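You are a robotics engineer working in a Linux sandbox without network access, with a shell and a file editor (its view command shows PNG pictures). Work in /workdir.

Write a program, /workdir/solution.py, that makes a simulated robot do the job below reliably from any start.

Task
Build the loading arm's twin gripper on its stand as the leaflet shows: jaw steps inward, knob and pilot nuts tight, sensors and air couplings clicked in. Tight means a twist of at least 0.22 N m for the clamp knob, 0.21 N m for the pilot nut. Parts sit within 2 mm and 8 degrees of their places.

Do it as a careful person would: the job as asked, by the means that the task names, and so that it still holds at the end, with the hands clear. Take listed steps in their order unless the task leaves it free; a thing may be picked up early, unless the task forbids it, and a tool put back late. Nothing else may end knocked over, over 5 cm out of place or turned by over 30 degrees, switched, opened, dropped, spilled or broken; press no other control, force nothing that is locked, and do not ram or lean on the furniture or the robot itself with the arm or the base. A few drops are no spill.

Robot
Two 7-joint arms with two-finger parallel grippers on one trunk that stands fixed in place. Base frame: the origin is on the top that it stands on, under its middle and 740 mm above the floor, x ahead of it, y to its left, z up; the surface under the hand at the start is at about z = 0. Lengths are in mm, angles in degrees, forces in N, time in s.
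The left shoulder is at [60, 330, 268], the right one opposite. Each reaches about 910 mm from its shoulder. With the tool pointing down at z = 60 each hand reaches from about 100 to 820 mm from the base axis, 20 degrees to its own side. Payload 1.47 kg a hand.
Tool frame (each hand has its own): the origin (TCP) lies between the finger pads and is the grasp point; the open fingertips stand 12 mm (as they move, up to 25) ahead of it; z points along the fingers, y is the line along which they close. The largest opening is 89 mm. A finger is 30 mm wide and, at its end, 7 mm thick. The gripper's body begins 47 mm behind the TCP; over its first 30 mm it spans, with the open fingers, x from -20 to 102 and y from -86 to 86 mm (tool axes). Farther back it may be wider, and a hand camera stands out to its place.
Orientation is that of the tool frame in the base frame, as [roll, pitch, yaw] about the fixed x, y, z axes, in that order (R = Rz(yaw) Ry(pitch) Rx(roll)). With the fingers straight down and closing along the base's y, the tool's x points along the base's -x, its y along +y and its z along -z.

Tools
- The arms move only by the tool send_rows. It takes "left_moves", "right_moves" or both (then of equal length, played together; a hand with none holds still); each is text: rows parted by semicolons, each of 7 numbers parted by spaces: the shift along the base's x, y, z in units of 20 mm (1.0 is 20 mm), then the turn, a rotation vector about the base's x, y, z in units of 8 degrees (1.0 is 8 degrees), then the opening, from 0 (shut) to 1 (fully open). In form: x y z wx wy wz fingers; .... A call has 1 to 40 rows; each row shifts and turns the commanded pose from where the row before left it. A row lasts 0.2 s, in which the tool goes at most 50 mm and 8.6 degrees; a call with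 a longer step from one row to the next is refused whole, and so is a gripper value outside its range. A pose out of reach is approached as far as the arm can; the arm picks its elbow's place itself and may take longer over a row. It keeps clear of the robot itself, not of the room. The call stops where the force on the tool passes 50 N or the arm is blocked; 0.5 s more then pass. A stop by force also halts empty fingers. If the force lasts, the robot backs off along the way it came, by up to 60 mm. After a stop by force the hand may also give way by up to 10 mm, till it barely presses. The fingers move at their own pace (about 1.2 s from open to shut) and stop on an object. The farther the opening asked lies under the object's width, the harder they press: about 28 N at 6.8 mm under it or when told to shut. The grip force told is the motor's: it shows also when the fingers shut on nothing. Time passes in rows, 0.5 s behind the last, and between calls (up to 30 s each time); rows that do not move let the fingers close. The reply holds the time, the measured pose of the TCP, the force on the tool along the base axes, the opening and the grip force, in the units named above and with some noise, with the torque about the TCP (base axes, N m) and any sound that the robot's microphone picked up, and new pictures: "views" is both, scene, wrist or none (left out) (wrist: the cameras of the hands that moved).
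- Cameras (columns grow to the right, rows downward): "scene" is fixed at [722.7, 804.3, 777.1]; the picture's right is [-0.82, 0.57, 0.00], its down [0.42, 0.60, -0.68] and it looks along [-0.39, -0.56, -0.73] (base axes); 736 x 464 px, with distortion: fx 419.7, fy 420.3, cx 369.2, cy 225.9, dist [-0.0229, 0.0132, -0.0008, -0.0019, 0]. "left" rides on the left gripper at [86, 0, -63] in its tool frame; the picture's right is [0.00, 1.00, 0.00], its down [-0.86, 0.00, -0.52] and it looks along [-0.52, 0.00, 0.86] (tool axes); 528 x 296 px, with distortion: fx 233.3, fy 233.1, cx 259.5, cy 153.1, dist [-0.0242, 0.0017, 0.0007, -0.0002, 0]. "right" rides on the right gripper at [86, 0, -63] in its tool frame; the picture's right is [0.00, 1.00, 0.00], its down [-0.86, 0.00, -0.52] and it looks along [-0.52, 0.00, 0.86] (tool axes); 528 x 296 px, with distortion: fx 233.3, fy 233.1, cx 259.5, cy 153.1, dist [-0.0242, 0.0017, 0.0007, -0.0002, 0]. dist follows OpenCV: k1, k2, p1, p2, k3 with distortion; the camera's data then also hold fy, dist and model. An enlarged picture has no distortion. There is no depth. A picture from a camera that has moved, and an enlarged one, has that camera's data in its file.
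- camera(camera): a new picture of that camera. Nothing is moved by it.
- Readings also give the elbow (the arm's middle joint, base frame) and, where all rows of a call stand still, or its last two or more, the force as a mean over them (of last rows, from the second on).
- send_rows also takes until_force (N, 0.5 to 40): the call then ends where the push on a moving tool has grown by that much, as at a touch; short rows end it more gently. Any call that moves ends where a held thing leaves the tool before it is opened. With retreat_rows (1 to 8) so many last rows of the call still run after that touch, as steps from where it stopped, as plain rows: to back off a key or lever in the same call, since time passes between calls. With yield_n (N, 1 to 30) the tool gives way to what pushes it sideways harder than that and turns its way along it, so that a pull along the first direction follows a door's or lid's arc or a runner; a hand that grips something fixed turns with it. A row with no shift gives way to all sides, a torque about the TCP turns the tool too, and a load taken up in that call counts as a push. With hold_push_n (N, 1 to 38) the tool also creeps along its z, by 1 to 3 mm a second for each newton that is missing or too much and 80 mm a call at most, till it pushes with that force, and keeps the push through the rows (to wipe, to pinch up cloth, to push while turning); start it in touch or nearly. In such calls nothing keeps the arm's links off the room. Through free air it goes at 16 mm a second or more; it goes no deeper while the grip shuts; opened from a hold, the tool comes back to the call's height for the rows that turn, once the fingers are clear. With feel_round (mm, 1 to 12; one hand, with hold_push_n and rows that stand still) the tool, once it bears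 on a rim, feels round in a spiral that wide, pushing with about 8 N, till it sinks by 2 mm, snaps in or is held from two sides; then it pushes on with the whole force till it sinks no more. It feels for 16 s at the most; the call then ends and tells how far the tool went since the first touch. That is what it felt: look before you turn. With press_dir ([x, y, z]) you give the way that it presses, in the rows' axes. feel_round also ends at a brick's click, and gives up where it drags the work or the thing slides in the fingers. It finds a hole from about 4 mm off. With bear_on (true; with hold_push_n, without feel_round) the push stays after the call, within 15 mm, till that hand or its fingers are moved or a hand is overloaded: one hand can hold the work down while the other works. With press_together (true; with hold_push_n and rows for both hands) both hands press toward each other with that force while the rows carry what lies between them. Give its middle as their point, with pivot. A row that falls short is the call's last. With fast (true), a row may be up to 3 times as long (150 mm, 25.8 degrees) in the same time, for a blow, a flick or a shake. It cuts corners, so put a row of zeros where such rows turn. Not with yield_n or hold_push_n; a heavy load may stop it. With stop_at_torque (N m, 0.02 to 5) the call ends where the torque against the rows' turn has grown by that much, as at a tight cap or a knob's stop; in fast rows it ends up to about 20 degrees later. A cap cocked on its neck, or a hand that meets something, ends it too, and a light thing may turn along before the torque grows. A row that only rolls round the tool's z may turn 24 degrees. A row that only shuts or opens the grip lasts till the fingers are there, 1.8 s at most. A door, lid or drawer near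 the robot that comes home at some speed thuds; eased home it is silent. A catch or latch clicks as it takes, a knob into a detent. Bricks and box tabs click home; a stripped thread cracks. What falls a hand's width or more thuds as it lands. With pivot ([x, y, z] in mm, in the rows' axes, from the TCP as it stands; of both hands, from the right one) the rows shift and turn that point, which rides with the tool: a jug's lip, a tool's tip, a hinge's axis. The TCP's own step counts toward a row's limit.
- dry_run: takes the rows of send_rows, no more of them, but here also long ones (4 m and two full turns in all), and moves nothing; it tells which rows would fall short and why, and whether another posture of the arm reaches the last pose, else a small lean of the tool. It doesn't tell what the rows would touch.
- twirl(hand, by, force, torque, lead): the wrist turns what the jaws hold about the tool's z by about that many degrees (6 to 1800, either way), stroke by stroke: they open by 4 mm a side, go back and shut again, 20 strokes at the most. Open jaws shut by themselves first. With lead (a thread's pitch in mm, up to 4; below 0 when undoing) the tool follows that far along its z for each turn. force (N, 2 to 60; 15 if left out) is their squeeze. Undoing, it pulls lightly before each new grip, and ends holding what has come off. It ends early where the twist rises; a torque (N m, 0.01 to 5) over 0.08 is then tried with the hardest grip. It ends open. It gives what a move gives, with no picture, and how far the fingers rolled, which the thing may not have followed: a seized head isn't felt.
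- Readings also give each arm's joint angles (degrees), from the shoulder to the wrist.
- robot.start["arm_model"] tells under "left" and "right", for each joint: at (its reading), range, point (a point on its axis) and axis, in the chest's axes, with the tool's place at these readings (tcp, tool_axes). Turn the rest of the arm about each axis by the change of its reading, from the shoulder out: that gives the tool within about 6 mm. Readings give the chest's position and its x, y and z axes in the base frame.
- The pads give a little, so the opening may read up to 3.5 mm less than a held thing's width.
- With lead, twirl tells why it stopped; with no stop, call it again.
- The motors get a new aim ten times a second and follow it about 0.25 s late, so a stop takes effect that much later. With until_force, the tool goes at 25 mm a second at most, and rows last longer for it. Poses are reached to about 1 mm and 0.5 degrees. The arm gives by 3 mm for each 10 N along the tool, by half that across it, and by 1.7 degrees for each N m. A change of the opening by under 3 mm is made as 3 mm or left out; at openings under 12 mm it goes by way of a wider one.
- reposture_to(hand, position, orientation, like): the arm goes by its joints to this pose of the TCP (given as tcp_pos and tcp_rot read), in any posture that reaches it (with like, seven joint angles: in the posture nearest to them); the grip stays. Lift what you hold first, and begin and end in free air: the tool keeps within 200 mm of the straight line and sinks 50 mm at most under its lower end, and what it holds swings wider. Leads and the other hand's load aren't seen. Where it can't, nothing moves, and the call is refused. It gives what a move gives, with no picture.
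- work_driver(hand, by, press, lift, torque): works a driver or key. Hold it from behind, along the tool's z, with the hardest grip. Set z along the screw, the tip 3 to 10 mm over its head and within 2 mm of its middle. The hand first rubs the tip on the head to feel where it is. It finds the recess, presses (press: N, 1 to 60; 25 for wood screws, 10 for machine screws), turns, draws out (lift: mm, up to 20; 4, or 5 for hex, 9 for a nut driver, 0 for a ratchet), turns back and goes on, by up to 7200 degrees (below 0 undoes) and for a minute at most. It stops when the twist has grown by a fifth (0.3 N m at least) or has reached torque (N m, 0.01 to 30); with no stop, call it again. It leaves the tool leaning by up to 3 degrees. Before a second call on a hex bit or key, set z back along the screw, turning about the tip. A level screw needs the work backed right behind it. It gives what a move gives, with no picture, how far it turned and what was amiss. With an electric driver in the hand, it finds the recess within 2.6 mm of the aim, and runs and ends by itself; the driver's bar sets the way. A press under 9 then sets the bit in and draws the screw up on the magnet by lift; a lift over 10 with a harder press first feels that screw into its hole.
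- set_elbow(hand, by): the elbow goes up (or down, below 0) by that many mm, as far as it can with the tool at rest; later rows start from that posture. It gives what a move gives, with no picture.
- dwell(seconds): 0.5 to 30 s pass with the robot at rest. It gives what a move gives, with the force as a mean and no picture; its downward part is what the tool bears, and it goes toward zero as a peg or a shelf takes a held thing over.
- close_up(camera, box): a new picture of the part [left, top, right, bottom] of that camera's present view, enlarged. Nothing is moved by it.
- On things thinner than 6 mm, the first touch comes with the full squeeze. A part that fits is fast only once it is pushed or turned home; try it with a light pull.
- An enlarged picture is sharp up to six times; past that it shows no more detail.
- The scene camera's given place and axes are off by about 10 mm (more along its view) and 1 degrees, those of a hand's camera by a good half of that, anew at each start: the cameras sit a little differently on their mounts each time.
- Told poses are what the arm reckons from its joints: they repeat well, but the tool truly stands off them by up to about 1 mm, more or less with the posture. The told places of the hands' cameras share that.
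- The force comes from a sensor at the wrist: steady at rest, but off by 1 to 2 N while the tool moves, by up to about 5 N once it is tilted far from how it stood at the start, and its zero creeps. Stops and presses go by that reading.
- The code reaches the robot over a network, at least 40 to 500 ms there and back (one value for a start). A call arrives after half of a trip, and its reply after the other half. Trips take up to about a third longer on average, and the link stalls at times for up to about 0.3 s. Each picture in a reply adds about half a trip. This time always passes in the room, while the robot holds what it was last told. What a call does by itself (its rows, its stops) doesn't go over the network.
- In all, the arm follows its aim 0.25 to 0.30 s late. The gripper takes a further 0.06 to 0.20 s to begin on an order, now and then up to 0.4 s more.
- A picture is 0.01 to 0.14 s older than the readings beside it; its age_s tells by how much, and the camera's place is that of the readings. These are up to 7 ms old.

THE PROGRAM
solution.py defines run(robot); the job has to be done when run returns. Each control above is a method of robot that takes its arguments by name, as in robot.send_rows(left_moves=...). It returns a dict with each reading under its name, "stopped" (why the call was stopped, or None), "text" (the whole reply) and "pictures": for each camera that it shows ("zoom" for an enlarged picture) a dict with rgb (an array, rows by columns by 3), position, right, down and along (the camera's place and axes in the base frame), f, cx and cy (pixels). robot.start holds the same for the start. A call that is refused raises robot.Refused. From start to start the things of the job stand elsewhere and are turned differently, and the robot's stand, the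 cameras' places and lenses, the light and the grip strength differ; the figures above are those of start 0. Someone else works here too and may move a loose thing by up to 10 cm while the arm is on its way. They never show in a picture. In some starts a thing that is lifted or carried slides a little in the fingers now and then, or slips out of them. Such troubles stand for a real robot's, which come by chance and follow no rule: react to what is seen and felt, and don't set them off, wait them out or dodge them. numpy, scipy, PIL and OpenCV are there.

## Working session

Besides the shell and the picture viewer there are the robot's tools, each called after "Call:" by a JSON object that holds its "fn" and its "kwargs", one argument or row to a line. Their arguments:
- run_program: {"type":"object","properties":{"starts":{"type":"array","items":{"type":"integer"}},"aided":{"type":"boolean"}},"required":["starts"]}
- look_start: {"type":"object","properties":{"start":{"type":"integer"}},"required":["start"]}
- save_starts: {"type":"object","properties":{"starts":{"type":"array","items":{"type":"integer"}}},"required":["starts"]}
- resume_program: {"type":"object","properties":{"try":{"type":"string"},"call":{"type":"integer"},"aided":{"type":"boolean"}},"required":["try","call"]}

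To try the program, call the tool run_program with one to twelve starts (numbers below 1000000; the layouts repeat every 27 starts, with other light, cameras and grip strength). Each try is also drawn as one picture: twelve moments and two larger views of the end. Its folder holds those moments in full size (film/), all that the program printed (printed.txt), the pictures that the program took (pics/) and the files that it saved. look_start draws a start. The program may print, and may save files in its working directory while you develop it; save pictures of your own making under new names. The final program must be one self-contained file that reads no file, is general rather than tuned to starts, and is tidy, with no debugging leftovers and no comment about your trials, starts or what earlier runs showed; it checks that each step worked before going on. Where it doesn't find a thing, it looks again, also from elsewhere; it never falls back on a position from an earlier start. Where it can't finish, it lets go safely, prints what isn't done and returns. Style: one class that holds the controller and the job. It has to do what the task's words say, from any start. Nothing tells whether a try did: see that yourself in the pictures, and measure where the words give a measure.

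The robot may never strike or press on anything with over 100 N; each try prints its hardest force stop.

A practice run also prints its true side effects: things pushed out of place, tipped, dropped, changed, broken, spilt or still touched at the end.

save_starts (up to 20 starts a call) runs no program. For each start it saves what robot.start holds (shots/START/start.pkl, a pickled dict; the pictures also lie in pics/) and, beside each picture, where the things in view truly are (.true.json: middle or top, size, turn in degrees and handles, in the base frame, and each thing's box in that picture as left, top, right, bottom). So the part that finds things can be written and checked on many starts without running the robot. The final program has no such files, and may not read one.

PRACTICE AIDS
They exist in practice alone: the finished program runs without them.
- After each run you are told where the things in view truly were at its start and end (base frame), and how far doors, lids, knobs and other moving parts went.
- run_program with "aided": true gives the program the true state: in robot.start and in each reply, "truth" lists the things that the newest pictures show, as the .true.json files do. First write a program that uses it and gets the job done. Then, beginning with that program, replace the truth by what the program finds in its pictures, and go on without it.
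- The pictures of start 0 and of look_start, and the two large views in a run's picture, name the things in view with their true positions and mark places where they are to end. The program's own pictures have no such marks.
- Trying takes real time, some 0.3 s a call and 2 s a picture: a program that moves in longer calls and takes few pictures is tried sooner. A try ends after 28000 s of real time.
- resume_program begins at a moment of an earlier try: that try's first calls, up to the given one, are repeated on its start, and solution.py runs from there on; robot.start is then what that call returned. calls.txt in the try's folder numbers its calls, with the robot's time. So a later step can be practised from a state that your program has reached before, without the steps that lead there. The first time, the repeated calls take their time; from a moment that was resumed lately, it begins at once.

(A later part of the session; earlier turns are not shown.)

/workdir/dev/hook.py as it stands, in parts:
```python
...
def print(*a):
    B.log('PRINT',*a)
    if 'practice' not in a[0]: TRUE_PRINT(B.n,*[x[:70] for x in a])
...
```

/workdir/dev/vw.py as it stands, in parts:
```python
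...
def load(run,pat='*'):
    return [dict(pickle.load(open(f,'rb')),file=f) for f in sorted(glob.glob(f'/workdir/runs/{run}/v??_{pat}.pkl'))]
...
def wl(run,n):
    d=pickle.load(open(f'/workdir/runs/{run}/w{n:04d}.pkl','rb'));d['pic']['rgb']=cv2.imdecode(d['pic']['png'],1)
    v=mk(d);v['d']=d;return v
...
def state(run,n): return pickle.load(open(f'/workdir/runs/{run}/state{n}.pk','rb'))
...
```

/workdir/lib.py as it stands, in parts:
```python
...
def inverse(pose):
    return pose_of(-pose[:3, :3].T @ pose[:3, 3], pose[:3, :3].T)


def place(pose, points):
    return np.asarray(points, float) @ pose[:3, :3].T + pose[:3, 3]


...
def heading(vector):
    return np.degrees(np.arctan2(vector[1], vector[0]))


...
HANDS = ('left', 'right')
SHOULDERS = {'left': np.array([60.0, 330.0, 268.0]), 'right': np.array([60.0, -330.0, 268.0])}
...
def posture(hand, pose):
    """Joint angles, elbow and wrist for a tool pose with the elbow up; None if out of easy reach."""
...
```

```bash
cd /workdir && sed -n 721,940p src/m_controller.py; cat dev/hook.py
```

```text
        kind = self.held['kind']
        put = next((put for put in puts[:4] if self.travel([put['over']], onward=[put['tool']])), None)
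        if not put:
            raise Setback(f'the {kind} cannot be brought over its seat')
        for _ in range(3):
            part = self.tool() @ self.held['pose']
            spin = min(spins(kind), key=lambda spin: gap(self.stand @ seat @ spin, part)[1])
            view = self.look((part[:3, 3] + self.stand[:3] @ seat[:, 3]) / 2, 1.0 if kind == 'bar' else 1.4)
            sunk, turned = self.see_held(view)
            stand = self.see_stand(view, bounds(MODELS[kind], view['tool'] @ self.held['pose']))
            tool = stand @ seat @ spin @ inverse(self.held['pose'])
            room = clearance(self.hand, tool, hand_balls(round(self.width()) + 4), self.obstacles(self.hand))
            if (sunk or turned) and (room < 0 or sunk > 3 or turned > SLIDE_LIMIT.get(kind, 4)):
                break
            if turned < 6:
                self.go(raised(tool, ENTRY[kind] + 6), 8)
                return dict(put, tool=tool)
            self.go(raised(tool, ENTRY[kind] + HOVER), 8)
        raise Setback(f'the {kind} has slid in the fingers')

    def short_of(self, tool):
        return self.tool()[2, 3] - tool[2, 3]

    def press(self, force, rows=3, **options):
        self.follow([self.aim[self.hand]] * rows, hold_push_n=force, press_dir=[0, 0, -1], **options)

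    def lower(self, tool, force):
        """Lowers the held part over a tool pose till it bears; tells whether it got down to that pose."""
        self.go(raised(tool, -8), 2.5, until_force=force)
        return abs(self.short_of(tool)) < 2.5

    def slide_home(self, kind, tool):
        """Lowers the held part along its guide, feeling for the way or turning a little where it catches."""
        for twist in (0, 0, *{'bar': (0.4, -0.4, 0.9, -0.9), 'body': (2, -2, 4.5, -4.5)}.get(kind, (0,))):
            aim = nudged(tool, np.r_[np.zeros(5), twist])
            self.go(raised(aim, min(self.short_of(tool) + 3, ENTRY[kind] + 6)), 8)
            if self.lower(aim, 12):
                return
            if not twist:
                self.press(12, feel_round=3)
                if self.lower(pose_of(np.r_[self.tool()[:2, 3], tool[2, 3]], tool[:3, :3]), 14):
                    return
        raise Setback(f'the {kind} does not go home')

    def slot_home(self, kind, tool):
        """Lowers the held jaw into its slot, shifting it across where it lands on the rim and along on the pin."""
        axes, shift = (tool @ self.held['pose'])[:3, :2], np.zeros(2)
        trials = [itertools.cycle(step * np.array([1, -1, 0, 2, -2])) for step in (1.0, 0.75)]
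        for _ in range(12):
            aim = frame(*axes @ shift) @ tool
            self.follow([raised(aim, min(self.short_of(tool) + 3, ENTRY[kind] + 5))] * 3)
            if self.lower(aim, 10):
                return
            if self.short_of(tool) < 0:
                break
            on_rim = int(self.short_of(tool) > 8.7)
            shift[on_rim] = next(trials[on_rim])
        raise Setback(f'the {kind} does not go home')

    def screw_home(self, kind, tool):
        """Sets the held part on its thread and turns it on till it is tight; takes it off again if it does not get so."""
        self.go(raised(tool, THREAD_TOP), 1.5, until_force=5)
        if self.short_of(tool) > ENTRY[kind] + 2.5:
            raise Setback(f'the {kind} does not meet its thread')
        terms = arm_terms(self.hand, self.aim[self.hand], self.joints()[6])
        self.follow(sweep(self.hand, terms, np.r_[terms[:5], max(terms[5], 75)]))
        held, self.held, turns = self.held, None, 0.0
        for _ in range(6):
            reply = self.twirl(kind, 1800, torque=TWIST, lead=LEAD)
            turns += reply.get('fingers rolled', 0) / 360
            if 'torque asked' in (reply['stopped'] or ''):
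                if turns > FEWEST_TURNS:
                    return
                break
            height = max(THREAD_TOP - LEAD * turns, 1)
            self.go(pose_of(raised(tool, height)[:3, 3], self.aim[self.hand][:3, :3]), until_force=6)
        for _ in range(4):
            self.twirl(kind, -1800, lead=-LEAD)
            if self.width() < held['width'] + 3:
                self.held, self.opening[self.hand] = held, 0
                break
        raise Setback(f'the {kind} does not run down its thread and get tight')

    def twirl(self, kind, by, **options):
        reply = self.call('twirl', hand=self.hand, by=by, force=20, **options)
        self.reset_aim()
        self.opening[self.hand] = self.width()
        if self.width() < 10:
            self.lose(kind, 'has come off its thread')
        return reply

    def push_straight(self, force):
        """Pushes down ever harder, making up for the arm's give to the side; tells whether something snapped in."""
        hand, start, rest, drift, snapped = self.hand, self.tool(), self.force(), np.zeros(3), False
        for _ in range(10):
            moves = rows(frame(), [frame(*-drift[:2], -3.5)] * 4, self.opening[hand])
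            reply = self.call('send_rows', views='none', **{f'{hand}_moves': moves})
            load, snapped = self.force() - rest, 'snap' in reply['text']
            if snapped or reply['stopped'] or load[2] > force:
                break
            drift = drift / 2 + self.tool()[:3, 3] - start[:3, 3] - ARM_GIVE * load
        self.reset_aim()
        return snapped

    def click_home(self, kind, tool):
        """Pushes the held plug into its socket till it snaps in; without a snap, a light pull tries it."""
        self.go(raised(tool, -2), 1.5, until_force=8)
        for _ in range(2):
            if self.short_of(tool) > 7.3:
                self.press(12, feel_round=3)
        if self.short_of(tool) > 7.3:
            raise Setback(f'the {kind} does not find its socket')
        held, self.held = self.held, None
        for _ in range(2):
            if self.push_straight(33):
                return
            self.set_fingers(held['width'] + 6)
            self.go(raised(tool, 5))
            self.set_fingers(0)
        if self.go(raised(self.aim[self.hand], 9), 1, until_force=6):
            self.held = held
            raise Setback(f'the {kind} does not click in')

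    def seen_height(self, kind, seat):
        """How far over its seat a part is seen to be; None if it is not seen there."""
        view = self.look(place(self.stand @ seat, MIDDLES[kind]), 1.0 if kind == 'bar' else 1.8)
        stand = self.see_stand(view, bounds(MODELS[kind], self.stand @ seat))
        blockers, fits = np.vstack([bounds(self.assembly(), stand), view['fingers']]), []
        for height in (0, 3.5, 6.5, 9.5, 13):
            pose, share = fit_pose([view], MODELS[kind], stand @ raised(seat, height), [0.3, 0.3, 0.7, 0.5, 0.5, 1.5],
                                   [2, 1.5, 1, 1, 0.7], blockers)
            merit = share * level_edges(view, MODELS[kind], pose, blockers) * (1 if height else 1.35)
            fits.append((merit, share, height and pose[2, 3] - stand[2] @ seat[:, 3]))
        _, share, height = max(fits)
        return height if share > 0.4 else None

    def confirm(self, seat, held, put):
        """Makes sure by sight, or else by feel, that a part has stayed on its seat; takes it back if it stands proud."""
        kind = held['kind']
        height = self.seen_height(kind, seat)
        if height == 0:
            return
        self.go(raised(put['tool'], height or 0), 4, until_force=7)
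        self.set_fingers(0)
        if abs(self.width() - held['width']) > 3:
            self.lose(kind, 'is not on its seat')
        self.held = held
        if height or not self.lower(put['tool'], 7):
            raise Setback(f'the {kind} stands proud of its seat')
        self.let_go(put['opening'], ENTRY[kind] + HOVER + 10)

    def recover(self):
        """Backs out after a setback, and lays down what the hand still holds."""
        if not self.held:
            self.set_fingers(min(max(self.opening[self.hand], self.width() + 8), FULL_OPENING))
        self.rise(max(10, 165 - self.tool()[2, 3]))
        if self.held:
            self.put_down()

    # ------------------------------------------------------------ the job

    def survey(self):
        """Measures the stand, and finds the leaflet and the parts."""
        self.use(self.main)
        self.find_leaflet()
        self.search(self.bench_points(40))

    def fit(self, kind, seat):
        """One step of the leaflet."""
        put = self.regain(kind, seat) or self.line_up(seat, self.fetch(kind, seat))
        held = self.held
        self.shunned.append((self.hand, put['tool']))
        home = (self.screw_home if kind in SCREWS else self.click_home if kind in PLUGS
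                else self.slot_home if kind == 'jaw' else self.slide_home)
        home(kind, put['tool'])
        self.let_go(max(put['opening'], self.width()), ENTRY[kind] + HOVER + 10)
        if kind not in SCREWS + PLUGS:
            self.confirm(seat, held, put)
        self.built.append((kind, seat))
        self.shunned.pop()
        if kind == 'bar':
            self.lost.append(held['origin'][:3, 3])

    def insist(self, step, *arguments):
        """Does a step, backing out and beginning it anew after a setback; tells whether it is done."""
        for attempt in range(10):
            try:
                if attempt:
                    self.recover()
                step(*arguments)
                return True
            except Setback as setback:
                print(f'Setback: {setback}.')
        return False

    def leave(self):
        if self.to_fit():
            self.recover()
        self.park()

    def run(self):
        try:
            if self.insist(self.find_stand) and self.insist(self.survey):
                for kind, seat in STEPS[len(self.built):]:
                    self.searches = [(hand, reach) for reach in (560, 440, 360) for hand in (self.main, self.side)]
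                    if not self.insist(self.fit, kind, seat):
                        break
        finally:
            if self.bench is not None:
                self.insist(self.leave)
            print(f'Not fitted: {", ".join(self.to_fit())}.' if self.to_fit() else 'The twin gripper is built.')


def run(robot):
    GripperBuilder(robot).run()
import pickle, time, os, traceback
RESUME=None
STOP=99
DROP=0
GROUPS=0
LIMIT=9000
TRUE_PRINT=print
KINDN={'carrier bar':'bar','gripper body':'body','wedge piston':'piston','jaw cover':'cover','stepped jaw':'jaw','clamp knob':'knob','pilot nut':'nut','jaw sensor':'sensor','air coupling':'coupling'}
class Enough(Exception): pass
class Dev(GripperBuilder):
    n=0;k=0;drop_in=None;drops=0;truth=();t_step=None;dice=None;fails=()
    def log(s,*a):
        with open('log.txt','a') as f: TRUE_PRINT('%d %.0f'%(s.n,s.readings['t']),*a,file=f)
    def call(s,control,**a):
        if time.time()-T0>LIMIT: raise Enough
        try: r=GripperBuilder.call(s,control,**a)
        except Setback: s.n+=1;raise
        s.n+=1;h=s.hand
        if r.get('truth'): s.truth=r['truth']
        if control=='close_up': s.pic=r['pictures']['zoom'];return r
        if control=='camera': return r
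        if control=='dry_run':
            if 'short' in r['text']: s.log(' . dry',r['text'][:170])
            return r
        extra=[l for l in r['text'].split('\n') if not l.startswith(('left_','right_','t:','chest','truth')) and 'joints allow' not in l]
        extra=[l.replace('the force on the tool changed by as much as was asked; the commanded pose now lies on the row\'s line, as far along as the tool got','force').replace('hand out of reach, approached as far as the arm can','OOR') for l in extra]
        o={k:v for k,v in a.items() if k not in('views','left_moves','right_moves','hand','press_dir','position','orientation','like')}
        mv=a.get(h+'_moves','')
        s.log(' .',control[:5],mv.count(';')+1,o or '',np.round(r[h+'_tcp_pos'],1),'F',r[h+'_contact_force'],'w',r[h+'_width'],'J3 %d J7 %d'%tuple(r[h+'_joint angles'][i] for i in(2,6)),[e for e in extra if not e.startswith('stops so far')] or '')
        return r
    def look(s,*a,**k):
        v=GripperBuilder.look(s,*a,**k);v['n']=s.n
        p=s.pic;pickle.dump(dict(pic=dict(rgb=None,png=cv2.imencode('.png',p['rgb'])[1],f=p['f'],cx=p['cx'],cy=p['cy']),tool=v['tool'],opening=v['opening'],hand=s.hand,mount=s.mounts.get(s.hand,CAMERA_MOUNT),stand=s.stand,bench=s.bench,leaflet=s.leaflet,built=len(s.built),held=s.held,things=[dict(t) for t in s.things],truth=s.truth),open('w%04d.pkl'%s.n,'wb'))
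        return v
    def rel(s,t):
        m=middle_of(t);tr=[(np.linalg.norm(np.array(x['centre'])-m),x) for x in s.truth if KINDN.get(x['name'])==t['kind']]
        tr=min(tr,key=lambda e:e[0]) if tr else None
        return '%s%s y%d t%d e%.2f c%.2f%s%s'%(t['kind'],place(inverse(s.stand),m).round().astype(int),heading((inverse(s.stand)@t['pose'])[:,0]),tilt(t['pose']),t.get('edges',0),t.get('colour',0),'' if t['sure'] else '?',' <T %.0f t%.0f>'%(tr[0],tr[1].get('tilt',-1)) if tr else '')
    def now(s):
        k=s.to_fit()[0];return '; '.join(s.rel(t) for t in s.things if t['kind']==k or not t['sure'])
    def calibrate(s):
        GripperBuilder.calibrate(s);s.log('CAL',s.hand,(inverse(CAMERA_MOUNT)@s.mounts[s.hand])[:3,3].round(1),s.stand[:3,3].round(1),heading(s.stand[:,0]).round(2))
    def search(s,p,*a):
        c=time.process_time();n=s.n
        GripperBuilder.search(s,p,*a);s.log('SEARCH',s.hand,len(p),'from',n,'cpu %d'%(time.process_time()-c),{k:len(s.known(k)) for k in MODELS if s.known(k)})
        s.log('   ','; '.join(s.rel(t) for t in s.things) if len(p)>300 else s.now())
    def study(s,t):
        c=time.process_time();n=s.n;b=s.rel(t);GripperBuilder.study(s,t);s.log('STUDY from',n,'cpu %d'%(time.process_time()-c),b,'=>',s.now())
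    def choose(s,*a):
        c=time.process_time();r=GripperBuilder.choose(s,*a)
        if time.process_time()-c>10: s.log('CHOOSE cpu %d'%(time.process_time()-c))
        return r
    def drag(s,p):
        s.log('DRAG',p['hand'],s.rel(p['thing']),p['shift'].round(),'lean %d'%(180-tilt(p['take']['tool'])),p['take']['tool'][:3,3].round(1));return GripperBuilder.drag(s,p)
    def regain(s,*a):
        n=s.n;r=GripperBuilder.regain(s,*a)
        if s.n>n: s.log('REGAIN',bool(r))
        return r
    def lose(s,*a):
        s.drop_in=None;s.log('LOSE',a,place(inverse(s.stand),s.tool()[:3,3]).round());GripperBuilder.lose(s,*a)
    def inspect(s,t):
        b=s.rel(t);r=GripperBuilder.inspect(s,t);s.log('INSPECT',b,'->',s.rel(r) if r else 'None '+s.now());return r
    def grasp(s,p):
        s.log('GRASP',s.hand,p['thing']['kind'],'move' if p['goal'] is not None else 'direct','cost %d lean %d open %d w%d'%(p['cost'],180-tilt(p['take']['tool']),p['take']['opening'],grips(p['thing']['kind'])[p['grip']]['width']),p['take']['tool'][:3,3].round(1))
        GripperBuilder.grasp(s,p);s.drop_in=None
        k=p['thing']['kind']
        if s.dice is None: s.dice=np.random.default_rng(int(abs(s.stand[0,3])*1000))
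        if s.dice.random()<(DROP.get(k,DROP.get('*',0)) if isinstance(DROP,dict) else DROP)*(1,.25,0)[min(s.drops,2)]:
            s.drop_in=int(s.dice.choice([s.dice.integers(4,12),s.dice.integers(10,45),s.dice.integers(10,45),s.dice.integers(30,70)]))
    def follow(s,poses,opening=None,**o):
        if s.held and s.drop_in is not None:
            if o: s.drop_in=None if s.tool()[2,3]<50 else 0
            if s.drop_in is not None and s.drop_in<len(poses):
                k,s.drop_in=s.drop_in,None;s.drops+=1;held,s.held=s.held,None;poses=list(poses)
                if k: GripperBuilder.follow(s,poses[:k])
                s.log('DROP',held['kind'],place(inverse(s.stand),s.tool()[:3,3]).round())
                GripperBuilder.follow(s,[s.aim[s.hand]]*2 if o else (poses[k:]+[poses[-1]]*2)[:2],min(89,held['width']+14));s.set_fingers(min(89,held['width']+14))
                s.lose(held['kind'],'was dropped for practice')
            if s.drop_in is not None: s.drop_in-=len(poses)
        return GripperBuilder.follow(s,poses,opening,**o)
    def travel(s,g,*a,**k):
        r=GripperBuilder.travel(s,g,*a,**k)
        if not r: s.log('NOWAY',g[0][:3,3].round())
        return r
    def see_held(s,v):
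        p=s.held['pose'];r=GripperBuilder.see_held(s,v);q=s.held['pose'];pv=frame(z=fingertip(s.width())-6);d=inverse(pv)@q@inverse(p)@pv
        sh=fit_pose([v],MODELS[s.held['kind']],v['tool']@q,[0]*6,[.7])[1]
        s.log('HELD','SLID %s'%r if r.any() else '',d[:3,3].round(1),turn_vector(d[:3,:3]).round(1),'%.2f'%sh);return r
    def find_leaflet(s):
        GripperBuilder.find_leaflet(s);r=inverse(s.bench)@s.leaflet;s.log('LEAFLET',r[:2,3].round(),round(heading(r[:,0]),1))
    def see_stand(s,*a):
        r=GripperBuilder.see_stand(s,*a);s.log('STAND',(r[:3,3]-s.stand[:3,3]).round(2),round(gap(r,s.stand)[1],2));return r
    def line_up(s,*a):
        r=GripperBuilder.line_up(s,*a);s.log('SEAT',r['tool'][:3,3].round(1),'lean %d'%(180-tilt(r['tool'])));return r
    def seen_height(s,*a):
        r=GripperBuilder.seen_height(s,*a);s.log('CHECK',a[0],r);return r
    def save(s):
        pickle.dump({k:v for k,v in s.__dict__.items() if k not in('robot','readings','pic','last','start_pictures')}|dict(start_pictures={k:dict(p,rgb=np.zeros(p['rgb'].shape[:2]+(0,))) for k,p in s.start_pictures.items()}),open('state%d.pk'%s.n,'wb'))
    def fit(s,kind,seat):
        s.log('STEP',len(s.built),kind,'real %d cpu %d'%(time.time()-T0,time.process_time()));s.save()
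        if len(s.built)>=STOP: raise Enough
        GripperBuilder.fit(s,kind,seat);s.drops=0
    def insist(s,step,*a):
        r=GripperBuilder.insist(s,step,*a)
        if not r and a:
            s.log('FAIL',len(s.built),a[0]);s.fails+=((len(s.built),a[0]),)
            if DROP and a[0] in('jaw','coupling','sensor','nut','knob'):
                s.built.append(a);s.drops=0;s.lost.clear();s.recover();return True
        return r
    def leave(s):
        if sys.exc_info()[0] is None: GripperBuilder.leave(s)
    def find_stand(s):
        if RESUME:
            s.__dict__.update(pickle.load(open(RESUME,'rb')));s.aim={h:s.aim[h] if gap(s.aim[h],s.tool(h))[0]<3 else s.tool(h) for h in HANDS};s.kept=s.searches
        else: GripperBuilder.find_stand(s)
    def survey(s):
        if not RESUME: GripperBuilder.survey(s)
        if GROUPS:
            g=int(abs(s.stand[0,3])*1000)%5 if not RESUME else s.group;s.group=g;s.log('GROUP',g)
            if g>=2: STEPS[:]=STEPS[:4]+(STEPS[12:] if g==2 else STEPS[16:]+STEPS[12:16] if g==3 else STEPS[12:13]+STEPS[14:15]+STEPS[17:19]+STEPS[13:14]+STEPS[15:17]+STEPS[19:])+STEPS[4:12]
import sys
def print(*a):
    B.log('PRINT',*a)
    if 'practice' not in a[0]: TRUE_PRINT(B.n,*[x[:70] for x in a])
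def run(robot):
    global B,T0
    T0=time.time();np.set_printoptions(precision=2,suppress=True,linewidth=250,legacy='1.25')
    if 'pictures' not in robot.start: robot.start['pictures']={}
    B=Dev(robot)
    try: B.run()
    except Enough: pass
    except Exception: TRUE_PRINT(traceback.format_exc()[-900:]);B.log('CRASH',traceback.format_exc())
    import resource;TRUE_PRINT('built',len(B.built),B.fails,'t',B.readings['t'],'real',round(time.time()-T0),'cpu',round(time.process_time()),'MB',resource.getrusage(resource.RUSAGE_SELF).ru_maxrss//1024)
```

```bash
cd /workdir && ls runs | tail -30; cat dev/lg.sh; W=230 dev/lg.sh 019_start10 165 215 all; sed -n 185,192p runs/019_start10/calls.txt | cut -c1-400; cat runs/019_start10/printed.txt | head -30; ls runs/019_start10 | grep -v '^w' | head -40
```

```text
014_start6
014_start9
015_start1
015_start2
015_start27
015_start30
015_start31
015_start32
015_start34
015_start36
015_start37
015_start38
015_start46
015_start8
016_start31
017_start31
018_start1
018_start5
018_start9
019_start0
019_start10
019_start11
019_start13
019_start14
019_start2
019_start3
019_start4
019_start6
019_start7
019_start8
#!/bin/bash
# lg.sh RUN from to [all]
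awk -v a=$2 -v b=$3 '$1>=a && $1<=b' /workdir/runs/$1/log.txt | { if [ -z "$4" ]; then grep -v '^[0-9]* [0-9]*  \. ' ; else cat; fi; } | sed 's/send_ //; s/, / /g; s/  */ /g' | cut -c1-${W:-200}
166 271 . 10 [ 27.8 -185.5 112.4] F [0.3 0.0 0.2] w 88.8 J3 39 J7 -96 
167 272 . set_e 1 {'by': 250} [ 27.7 -185.9 112.4] F [0.5 -0.4 0.3] w 88.8 J3 7 J7 -74 ['right OOR: row 1']
168 275 . 9 [ 14.4 -205.3 121.4] F [0.5 -0.5 0.3] w 88.8 J3 28 J7 -20 
169 276 . set_e 1 {'by': 250} [ 14.4 -205.6 121.2] F [0.5 -0.6 0.2] w 88.8 J3 16 J7 -11 ['right OOR: row 1']
172 279 . 10 [ 37.1 -180.6 165.6] F [0.5 -0.2 0.2] w 88.8 J3 12 J7 23 
173 279 STUDY from 134 cpu 11 knob[537 38 18] y-78 t90 e0.67 c0.56? <T 1 t90> => knob[537 38 18] y-78 t90 e0.67 c0.56 <T 1 t90>
173 279 CHOOSE cpu 37
175 292 . 16 [ 3.4 -200.8 90.2] F [0.4 -1.5 0.8] w 88.8 J3 36 J7 -19 
176 294 . set_e 1 {'by': 250} [ 3.4 -200.6 90.2] F [0.2 -1.6 1.1] w 88.8 J3 7 J7 -11 ['right OOR: row 1']
177 294 INSPECT knob[537 38 18] y-78 t90 e0.67 c0.56 <T 1 t90> -> knob[538 40 18] y-78 t90 e0.40 c0.98 <T 2 t90>
177 294 GRASP right knob move cost 76 lean 40 open 45 w35 [ 3.9 -202.3 29.4]
178 296 . 5 [ 3.1 -202.3 83.4] F [0.4 -1.7 1.3] w 45.2 J3 7 J7 -11 
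179 298 . 11 {'until_force': 7} [ 4.7 -202.3 29.6] F [0.3 -1.7 0.9] w 45.2 J3 8 J7 -6 
180 300 . 1 [ 4.7 -202.4 29.6] F [0.1 -1.9 1.1] w 34.6 J3 8 J7 -6 
181 302 . 9 [ 5. -203.2 97.3] F [0.2 -1.4 0.4] w 34.6 J3 6 J7 -11 
181 302 NOWAY [ 294. -116. 99.]
181 302 NOWAY [ 291. -117. 99.]
181 302 NOWAY [ 289. -119. 99.]
181 302 NOWAY [ 287. -121. 99.]
181 302 NOWAY [350. -15. 98.]
181 302 NOWAY [349. -18. 98.]
181 302 NOWAY [201. 58. 98.]
181 302 NOWAY [199. 55. 98.]
181 302 NOWAY [159. 155. 98.]
181 302 NOWAY [157. 157. 98.]
182 322 . 18 {'until_force': 5} [ 4.8 -202. 29.6] F [0.1 -1.6 1.8] w 34.6 J3 7 J7 -6 ['stopped in row 16 (right hand): force']
183 323 . 1 [ 4.8 -202. 29.5] F [0.2 -1.6 0.9] w 43.2 J3 7 J7 -6 
184 324 . 6 [ 4.4 -202.6 91.3] F [0.2 -1.5 0.7] w 43.2 J3 8 J7 -11 
184 324 LOSE ('knob' 'cannot be set down as planned') [540. 26. 92.]
184 324 PRINT Setback: the knob cannot be set down as planned.
185 326 . 1 [ 4.4 -202.7 91.2] F [0.1 -1.7 0.6] w 51.2 J3 8 J7 -11 
186 327 . 6 [ 4.8 -202.8 165.2] F [0.2 -1.8 0.4] w 51.2 J3 7 J7 -14 
186 327 STEP 1 knob real 870 cpu 142
187 327 . dry right hand would fall short: row 11 12 13 (row 11: the arm would meet the robot's body; short by 18.0 mm and 0.0 degrees; another posture of the arm reaches the last po
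189 332 . 12 [ 79.6 -146.7 210.7] F [0.2 0.1 0.2] w 88.8 J3 -22 J7 -39 ['the right forearm leant on something up to 128 N' 'hardest press of base trunk or arm so far: 122 N' 'stopped in row 10 (right hand): the arm was blocked (fo
189 332 NOWAY [ 116. -141. 222.]
191 333 . 3 [ 89.4 -115.1 202.3] F [0.5 -0.1 -0.4] w 88.8 J3 -21 J7 -32 ['hardest press of base trunk or arm so far: 122 N']
195 335 . 4 [ 101.7 -131.5 215.8] F [0.4 -0.1 0.1] w 88.8 J3 -18 J7 -41 ['hardest press of base trunk or arm so far: 122 N']
199 337 . 8 [ 127.3 -102.9 213.6] F [0.2 -0.5 -0.3] w 88.8 J3 -15 J7 -9 ['hardest press of base trunk or arm so far: 122 N']
201 337 SEARCH right 107 from 186 cpu 35 {'rack': 1 'rest': 1 'knob': 2 'body': 2 'piston': 2 'jaw': 6 'cover': 2 'nut': 1 'coupling': 2 'sensor': 2}
201 337 knob[536 37 18] y-72 t90 e0.42 c0.60? <T 3 t90>; knob[700 -37 8] y134 t0 e0.00 c0.00? <T 180 t90>
203 370 . 6 [ 13.7 -204.8 120.6] F [0.2 -0.6 -0.1] w 88.8 J3 0 J7 0 ['hardest press of base trunk or arm so far: 122 N']
206 373 . 10 [ 31.1 -180.1 112.2] F [0.2 -0.3 0.3] w 88.8 J3 -29 J7 -67 ['hardest press of base trunk or arm so far: 122 N']
207 374 . set_e 1 {'by': 250} [ 31. -180.2 112.2] F [0.5 -0.3 0.1] w 88.8 J3 -14 J7 -77 ['right OOR: row 1' 'hardest press of base trunk or arm so far: 122 N']
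208 376 . 9 [ 50.9 -163.6 103.8] F [0.4 -0.2 0.3] w 88.8 J3 -36 J7 -134 ['hardest press of base trunk or arm so far: 122 N']
209 378 . set_e 1 {'by': 250} [ 50.7 -163.8 103.6] F [0.6 -0.5 0.3] w 88.8 J3 -12 J7 -149 ['right OOR: row 1' 'hardest press of base trunk or arm so far: 122 N']
212 381 . 13 [ 43.5 -171.1 136.2] F [0.4 0.3 -0.2] w 88.8 J3 10 J7 -64 ['hardest press of base trunk or arm so far: 122 N']
213 384 . 13 [ 37.3 -179.4 165.9] F [0.4 0.2 0.1] w 88.8 J3 28 J7 8 ['hardest press of base trunk or arm so far: 122 N']
214 385 . set_e 1 {'by': 250} [ 37.4 -179.8 165.6] F [0.5 0.1 0.2] w 88.8 J3 13 J7 22 ['right OOR: row 1' 'hardest press of base trunk or arm so far: 122 N']
215 385 STUDY from 201 cpu 6 knob[536 37 18] y-72 t90 e0.42 c0.60? <T 3 t90> => knob[700 -37 8] y134 t0 e0.00 c0.00? <T 180 t90>
185 325.6 s send_rows
186 327.4 s send_rows
187 327.9 s dry_run
188 328.6 s dry_run
189 331.9 s send_rows
190 332.0 s dry_run
191 333.2 s send_rows
192 333.3 s close_up
184 Setback: the knob cannot be set down as planned.
239 Setback: the right arm finds no way to rest.
638 Setback: no knob is found that can be taken.
640 Setback: no knob is found that can be taken.
642 Setback: no knob is found that can be taken.
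644 Setback: no knob is found that can be taken.
646 Setback: no knob is found that can be taken.
648 Setback: no knob is found that can be taken.
650 Setback: no knob is found that can be taken.
974 Not fitted: nut, coupling, sensor, cover, nut, coupling, sensor, pisto
built 5 ((1, 'knob'),) t 1788.9 real 4202 cpu 614 MB 583
calls.txt
film
film.png
log.txt
pics
printed.txt
solution.py
state119.pk
state186.pk
state241.pk
state640.pk
state642.pk
state644.pk
state646.pk
state648.pk
state650.pk
state652.pk
state685.pk
state696.pk
state71.pk
state744.pk
state761.pk
state779.pk
state878.pk
state91.pk
```

```bash
cd /workdir && cat dev/vw.py dev/st.py dev/t31.py dev/ed.py dev/ev.py dev/sheet.py
```

```text
import pickle,glob,cv2,numpy as np
from lib import *
np.set_printoptions(precision=2,suppress=True,linewidth=200)
def load(run,pat='*'):
    return [dict(pickle.load(open(f,'rb')),file=f) for f in sorted(glob.glob(f'/workdir/runs/{run}/v??_{pat}.pkl'))]
def mk(d,lens=None):
    v=view_of(d['pic'],d['tool']@(d.get('mount',CAMERA_MOUNT) if lens is None else CAMERA_MOUNT@lens),bounds(finger_solids(d['opening'])+knuckle_solids(d['opening']),d['tool']));v.update(tool=d['tool'],opening=d['opening']);v['rgb']=d['pic']['rgb'];return v
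def bgr(v,sc=1,g=.7):
    im=(255*(v['rgb'][:,:,::-1]/255.)**g).astype(np.uint8)
    return cv2.resize(im,None,fx=sc,fy=sc,interpolation=cv2.INTER_CUBIC) if sc!=1 else im.copy()
def draw(im,v,solids,pose,sc=1,col=(0,255,0),cam=None,block=None):
    cam=v['pose'] if cam is None else cam
    P,_=seen_edges(v,solids,pose,cam,np.zeros((0,16)) if block is None else block)
    for x,y in (pixels(v,place(inverse(cam)@pose,P))+.5)*sc-.5: cv2.circle(im,(int(x*16),int(y*16)),10,col,-1,cv2.LINE_AA,4)
    return im
import json
KIND={'carrier bar':'bar','gripper body':'body','wedge piston':'piston','jaw cover':'cover','stepped jaw':'jaw','clamp knob':'knob','pilot nut':'nut','jaw sensor':'sensor','air coupling':'coupling'}
def truth(n):
    return [(KIND[t['name']],t) for t in json.load(open(f'/workdir/shots/{n%27}/pics/000_scene.true.json'))['things']]
def wl(run,n):
    d=pickle.load(open(f'/workdir/runs/{run}/w{n:04d}.pkl','rb'));d['pic']['rgb']=cv2.imdecode(d['pic']['png'],1)
    v=mk(d);v['d']=d;return v
def wn(run): return sorted(int(f[-8:-4]) for f in glob.glob(f'/workdir/runs/{run}/w0*.pkl')+glob.glob(f'/workdir/runs/{run}/w1*.pkl'))
def state(run,n): return pickle.load(open(f'/workdir/runs/{run}/state{n}.pk','rb'))
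def show(v,things,sc=1,label=True):
    im=bgr(v,sc)
    for t in things:
        p=pixels(v,place(inverse(v['pose']),t['pose'][:3,3]))
        if -50<p[0]<v['image'].shape[1]+50 and -50<p[1]<v['image'].shape[0]+50 and place(inverse(v['pose']),t['pose'][:3,3])[2]>20:
            draw(im,v,MODELS[t['kind']],t['pose'],sc)
            if label: cv2.putText(im,'%s %.2f %.2f'%(t['kind'],t.get('edges',0),t.get('colour',0)),(int(p[0]*sc)-20,int(p[1]*sc)+20),0,.4,(255,0,255),1)
    return im
# offline replay of studies and inspections
from vw import *
import re,os,time
class Fake(GripperBuilder):
    def __init__(s,run,n):
        fs=sorted(int(f.split('state')[-1][:-3]) for f in glob.glob(f'/workdir/runs/{run}/state*.pk'))
        s.__dict__.update(state(run,max([f for f in fs if f<=n] or fs[:1])));s.run_=run
        s.things=[dict(t,boxes=bounds(MODELS[t['kind']],t['pose'])) for t in wl(run,n)['d']['things']]
        for t in s.things:
            for k,x in dict(sure=True,studied=False,edges=0,range=np.inf).items(): t.setdefault(k,x)
        s.lost=[]
    def to_fit(s):
        left=[k for k,_ in STEPS]
        for k,_ in s.built: left.remove(k)
        return [s.kind]+[k for i,k in enumerate(left) if i!=left.index(s.kind)]
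def cases(prefix,what):
    for run in sorted(glob.glob('/workdir/runs/%s*'%prefix),key=lambda r:(r.split('/')[-1][:3],int(r.split('start')[1]))):
        name=run.split('/')[-1];W=wn(name)
        if not os.path.exists(run+'/log.txt'): continue
        for l in open(run+'/log.txt'):
            w=l.split()
            if len(w)>3 and w[2]==what:
                n=int(w[0]);m=re.search(r'(\w+)\[([-\d ]+)\]',l)
                ns=[x for x in W if int(w[4])<x<=n] if what=='STUDY' else [n]
                if ns and m: yield name,n,m.group(1),np.array(m.group(2).split(),float),ns,l.strip()
def pick(B,kind,p):
    B.kind=kind;return min(B.known(kind),key=lambda t:np.linalg.norm(place(inverse(B.stand),middle_of(t))-p))
def true_of(v,t):
    tr=[(np.linalg.norm(np.array(x['centre'])-middle_of(t)),x) for x in v['d'].get('truth',()) if KIND.get(x['name'])==t['kind']]
    return min(tr,key=lambda e:e[0]) if tr else (999,{})
def crop(v,point,things,size=130,mm=46):
    im=bgr(v,2);
    for t in things: draw(im,v,MODELS[t['kind']],t['pose'],2)
    q=place(inverse(v['pose']),point);c=pixels(v,q)*2;r=v['f']*2*mm/q[2]/1.3
    M=np.array([[size/2/r,0,size/2-c[0]*size/2/r],[0,size/2/r,size/2-c[1]*size/2/r]])
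    return cv2.warpAffine(cv2.GaussianBlur(im,(0,0),max(.01,r/size*.7)),M,(size,size))
def sheet(ims,cols,f='/workdir/v/a.png'):
    ims=list(ims)
    while len(ims)%cols: ims.append(0*ims[0])
    cv2.imwrite(f,np.vstack([np.hstack(ims[i:i+cols]) for i in range(0,len(ims),cols)]))
def redo_study(run,n,kind,p,ns):
    B=Fake(run,ns[0]);t=pick(B,kind,p);views=[wl(run,x) for x in ns];B.views_round=lambda point:views
    before=list(B.things);B.study(t);new=[x for x in B.things if not any(x is b for b in before)]
    return B,t,views,new
def redo_inspect(run,n,kind,p,ns):
    B=Fake(run,n);t=pick(B,kind,p);v=wl(run,n);B.look=lambda *a,**k:v
    return B,t,[v],B.inspect(t)
from st import *
import lib,sys
kinds=sys.argv[2].split(',');ims=[];part=sys.argv[3] if len(sys.argv)>3 else '0/1';a,b=map(int,part.split('/'))
if os.environ.get('ALL'): lib.convincing=lambda t,expected=False:True
for i,c in enumerate([c for p in sys.argv[1].split(',') for c in cases(p,'STUDY') if c[2] in kinds][a::b]):
    t0=time.time();B,t,views,new=redo_study(*c[:5]);d,tr=true_of(views[0],new[0] if new else t)
    f=new[0] if new else None
    print(i,c[0][9:],c[1],c[2],'was e%.2f'%t['edges'],'->','t%d e%.2f c%.2f ev%d z%.0f moved %.0f'%(tilt(f['pose']),f['edges'],f.get('colour',0),f.get('evidence',0),middle_of(f)[2],np.linalg.norm(middle_of(f)-middle_of(t))) if f else None,'T %.0f t%s'%(d,tr.get('tilt')) if d<60 else '','%.0fs'%(time.time()-t0),flush=True)
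    if os.environ.get('SPY') and lib.SPY:
        al=[x for s in lib.SPY for x in s];cl={}
        for x in sorted(al,key=lambda x:x['evidence']): cl[round(tilt(x['pose'])/45)]=x
        print('      ',' | '.join('t%d e%.2f c%.2f ev%d'%(tilt(x['pose']),x['edges'],x['colour'],x['evidence']) for k,x in sorted(cl.items())))
    im=np.hstack([crop(v,middle_of(f or t),new if k else [],130,60 if c[2]=='body' else 40) for k,v in enumerate((views*3)[:2])]);cv2.putText(im,str(i),(2,14),0,.5,(0,0,255),2);ims.append(im)
sheet(ims,6,os.environ.get('OUT','/workdir/v/a.png'))
def sub(path,pairs):
    path='/workdir/'+path;s=open(path).read()
    for a,b in pairs:
        assert s.count(a)==1,(s.count(a),a)
        s=s.replace(a,b)
    open(path,'w').write(s)
def between(path,a,b,new):
    path='/workdir/'+path;s=open(path).read();i=s.index(a);j=s.index(b,i) if b else len(s)
    open(path,'w').write(s[:i]+new+s[j:])
P='src/m_controller.py'
import sys,re,glob
for run in sorted(glob.glob('runs/%s*'%sys.argv[1]),key=lambda r:int(r.split('start')[1])):
    out=[];cur=None;last=None
    for l in open(run+'/log.txt'):
        w=l.split()
        if len(w)<3 or not w[0].isdigit(): continue
        if w[2]=='STEP':
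            if w[3]!=last: cur=[];out.append((w[0],w[4],cur))
            last=w[3]
        elif cur is not None:
            c={'DROP':'|D','SEARCH':'s' if w[2]=='SEARCH' and int(w[4])<300 else 'S','STUDY':'y','DRAG':'R','REGAIN':'G' if 'True' in l else '','GRASP':'m' if 'move' in l else 'g','INSPECT':'?' if 'None' in l else '','NOWAY':'n','FAIL':'FAIL','CAL':'C'}.get(w[2],'')
            if w[2]=='PRINT' and 'practice' not in l and 'Setback' in l: c='|L' if 'slipped' in l else '!'
            cur.append(c)
    print(run[5:],' '.join('%s@%s:%s'%(k,n,''.join(c)) for n,k,c in out if ''.join(c) not in('g','mg','sg')))
# sheet.py RUN cols scale n...   (n negative: without overlays)
import sys
from vw import *
run,cols,sc=sys.argv[1],int(sys.argv[2]),float(sys.argv[3])
ns=[]
for a in sys.argv[4:]:
    if '..' in a:
        lo,hi=map(int,a.split('..'));ns+=[n for n in wn(run) if lo<=n<=hi]
    else: ns.append(int(a))
ims=[]
for n in ns:
    v=wl(run,abs(n));im=show(v,v['d']['things'] if n>0 else [],1,False);im=cv2.resize(im,(int(736*sc),int(413*sc)),interpolation=cv2.INTER_AREA)
    cv2.putText(im,str(abs(n)),(4,16),0,.55,(0,0,255),2);ims.append(im)
while len(ims)%cols: ims.append(0*ims[0])
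cv2.imwrite('/workdir/v/a.png',np.vstack([np.hstack(ims[i:i+cols]) for i in range(0,len(ims),cols)]))
print(ns,v['image'].shape)
```

```bash
cd /workdir && grep '^189 ' runs/019_start10/log.txt | head -2 | cut -c1-900; cat > dev/t32.py <<'E'
from vw import *
s=state('019_start10',186)
print(s['stand'][:3,3],heading(s['stand'][:,0]),heading(s['bench'][:,0]),s['main'])
B=s['bench']
for h in HANDS: print(h,place(inverse(B),SHOULDERS[h]))
print(place(inverse(B),s['leaflet'][:3,3]))
for p in ([79.6,-146.7,210.7],[116,-141,222]): print(place(inverse(B),np.array(p)))
v=wl('019_start10',192);print(v['tool'])
print(posture('right',v['tool']))
r=posture('right',v['tool']);print(place(inverse(B),r[1]),place(inverse(B),r[2]))
for n in range(20):
    d=pickle.load(open(f'shots/{n}/start.pkl','rb'))
    print(n,d['chest position'],end=' ')
import json
print([k for k in d.keys()])
print(d['arm_model']['right'])
E
./py dev/t32.py
```

```text
189 332  . send_ 12  [  79.6 -146.7  210.7] F [0.2, 0.1, 0.2] w 88.8 J3 -22 J7 -39 ['the right forearm leant on something, up to 128 N', 'hardest press of base, trunk or arm so far: 122 N', 'stopped in row 10 (right hand): the arm was blocked (forearm on something outside); the commanded pose is now the measured one']
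189 332 NOWAY [ 116. -141.  222.]
[367.73 198.24  -0.44] -134.9856964121176 -134.9856964121176 left
left [ 124.35 -310.8   268.44]
right [591.16 155.77 268.44]
[ 68.38 246.41   0.  ]
[447.66  40.05 211.14]
[417.89  61.77 222.44]
[[  -0.59    0.8    -0.09   89.4 ]
 [   0.79    0.6     0.11 -115.1 ]
 [   0.14   -0.     -0.99  202.3 ]
 [   0.      0.      0.      1.  ]]
(array([ 75.56, -61.64,   0.  , 166.52,   6.99,  70.17, -53.15]), array([   1.91, -555.53,  453.38]), array([  89.44, -215.71,  440.34]))
[791.74 274.11 453.82] [489.51  95.79 440.78]
0 [-0.0, 0.0, 268.1] 1 [-0.1, -0.1, 268.1] 2 [0.0, 0.1, 268.1] 3 [-0.0, -0.1, 267.9] 4 [0.1, -0.2, 268.1] 5 [0.0, 0.1, 268.1] 6 [0.0, 0.2, 268.0] 7 [-0.0, -0.0, 268.1] 8 [-0.0, -0.1, 267.9] 9 [0.0, 0.0, 267.9] 10 [-0.0, -0.0, 267.9] 11 [0.0, -0.1, 267.9] 12 [0.1, 0.1, 267.9] 13 [0.0, 0.1, 268.1] 14 [-0.1, -0.2, 268.2] 15 [0.0, 0.2, 267.9] 16 [0.0, 0.1, 268.0] 17 [0.1, 0.1, 267.9] 18 [-0.1, -0.2, 267.9] 19 [0.2, 0.0, 268.2] ['stopped', 'text', 't', 'left_tcp_pos', 'left_tcp_rot', 'left_contact_force', 'left_torque', 'left_width', 'left_grasp_force', 'left_joint angles', 'left_elbow', 'right_tcp_pos', 'right_tcp_rot', 'right_contact_force', 'right_torque', 'right_width', 'right_grasp_force', 'right_joint angles', 'right_elbow', 'chest position', 'chest axes', 'pictures', 'arm_model']
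{'at': [30.67, 9.74, 10.53, 95.3, -1.84, 75.12, -138.43], 'range': [[-175.0, 175.0], [-116.0, 118.0], [-175.0, 175.0], [-3.0, 181.0], [-175.0, 175.0], [-95.0, 178.0], [-175.0, 175.0]], 'point': [[60.0, -330.0, 0.0], [60.0, -330.0, 0.0], [102.6, -304.7, 288.8], [141.5, -270.5, 280.1], [405.8, -39.7, 267.1], [405.8, -39.7, 267.1], [462.8, 10.7, 170.1]], 'axis': [[0.0, 0.0, 1.0], [-0.5101, 0.8601, 0.0], [0.1455, 0.0863, 0.9856], [-0.6565, 0.7537, 0.0309], [0.7236, 0.6408, -0.2565], [-0.663, 0.7487, 0.0], [0.0002, 0.0001, -1.0]], 'slides': [False, False, False, False, False, False, False], 'tcp': [462.8, 10.7, 20.3], 'tool_axes': [[-1.0, 0.0008, -0.0002], [0.0008, 1.0, 0.0001], [0.0002, 0.0001, -1.0]]}
```

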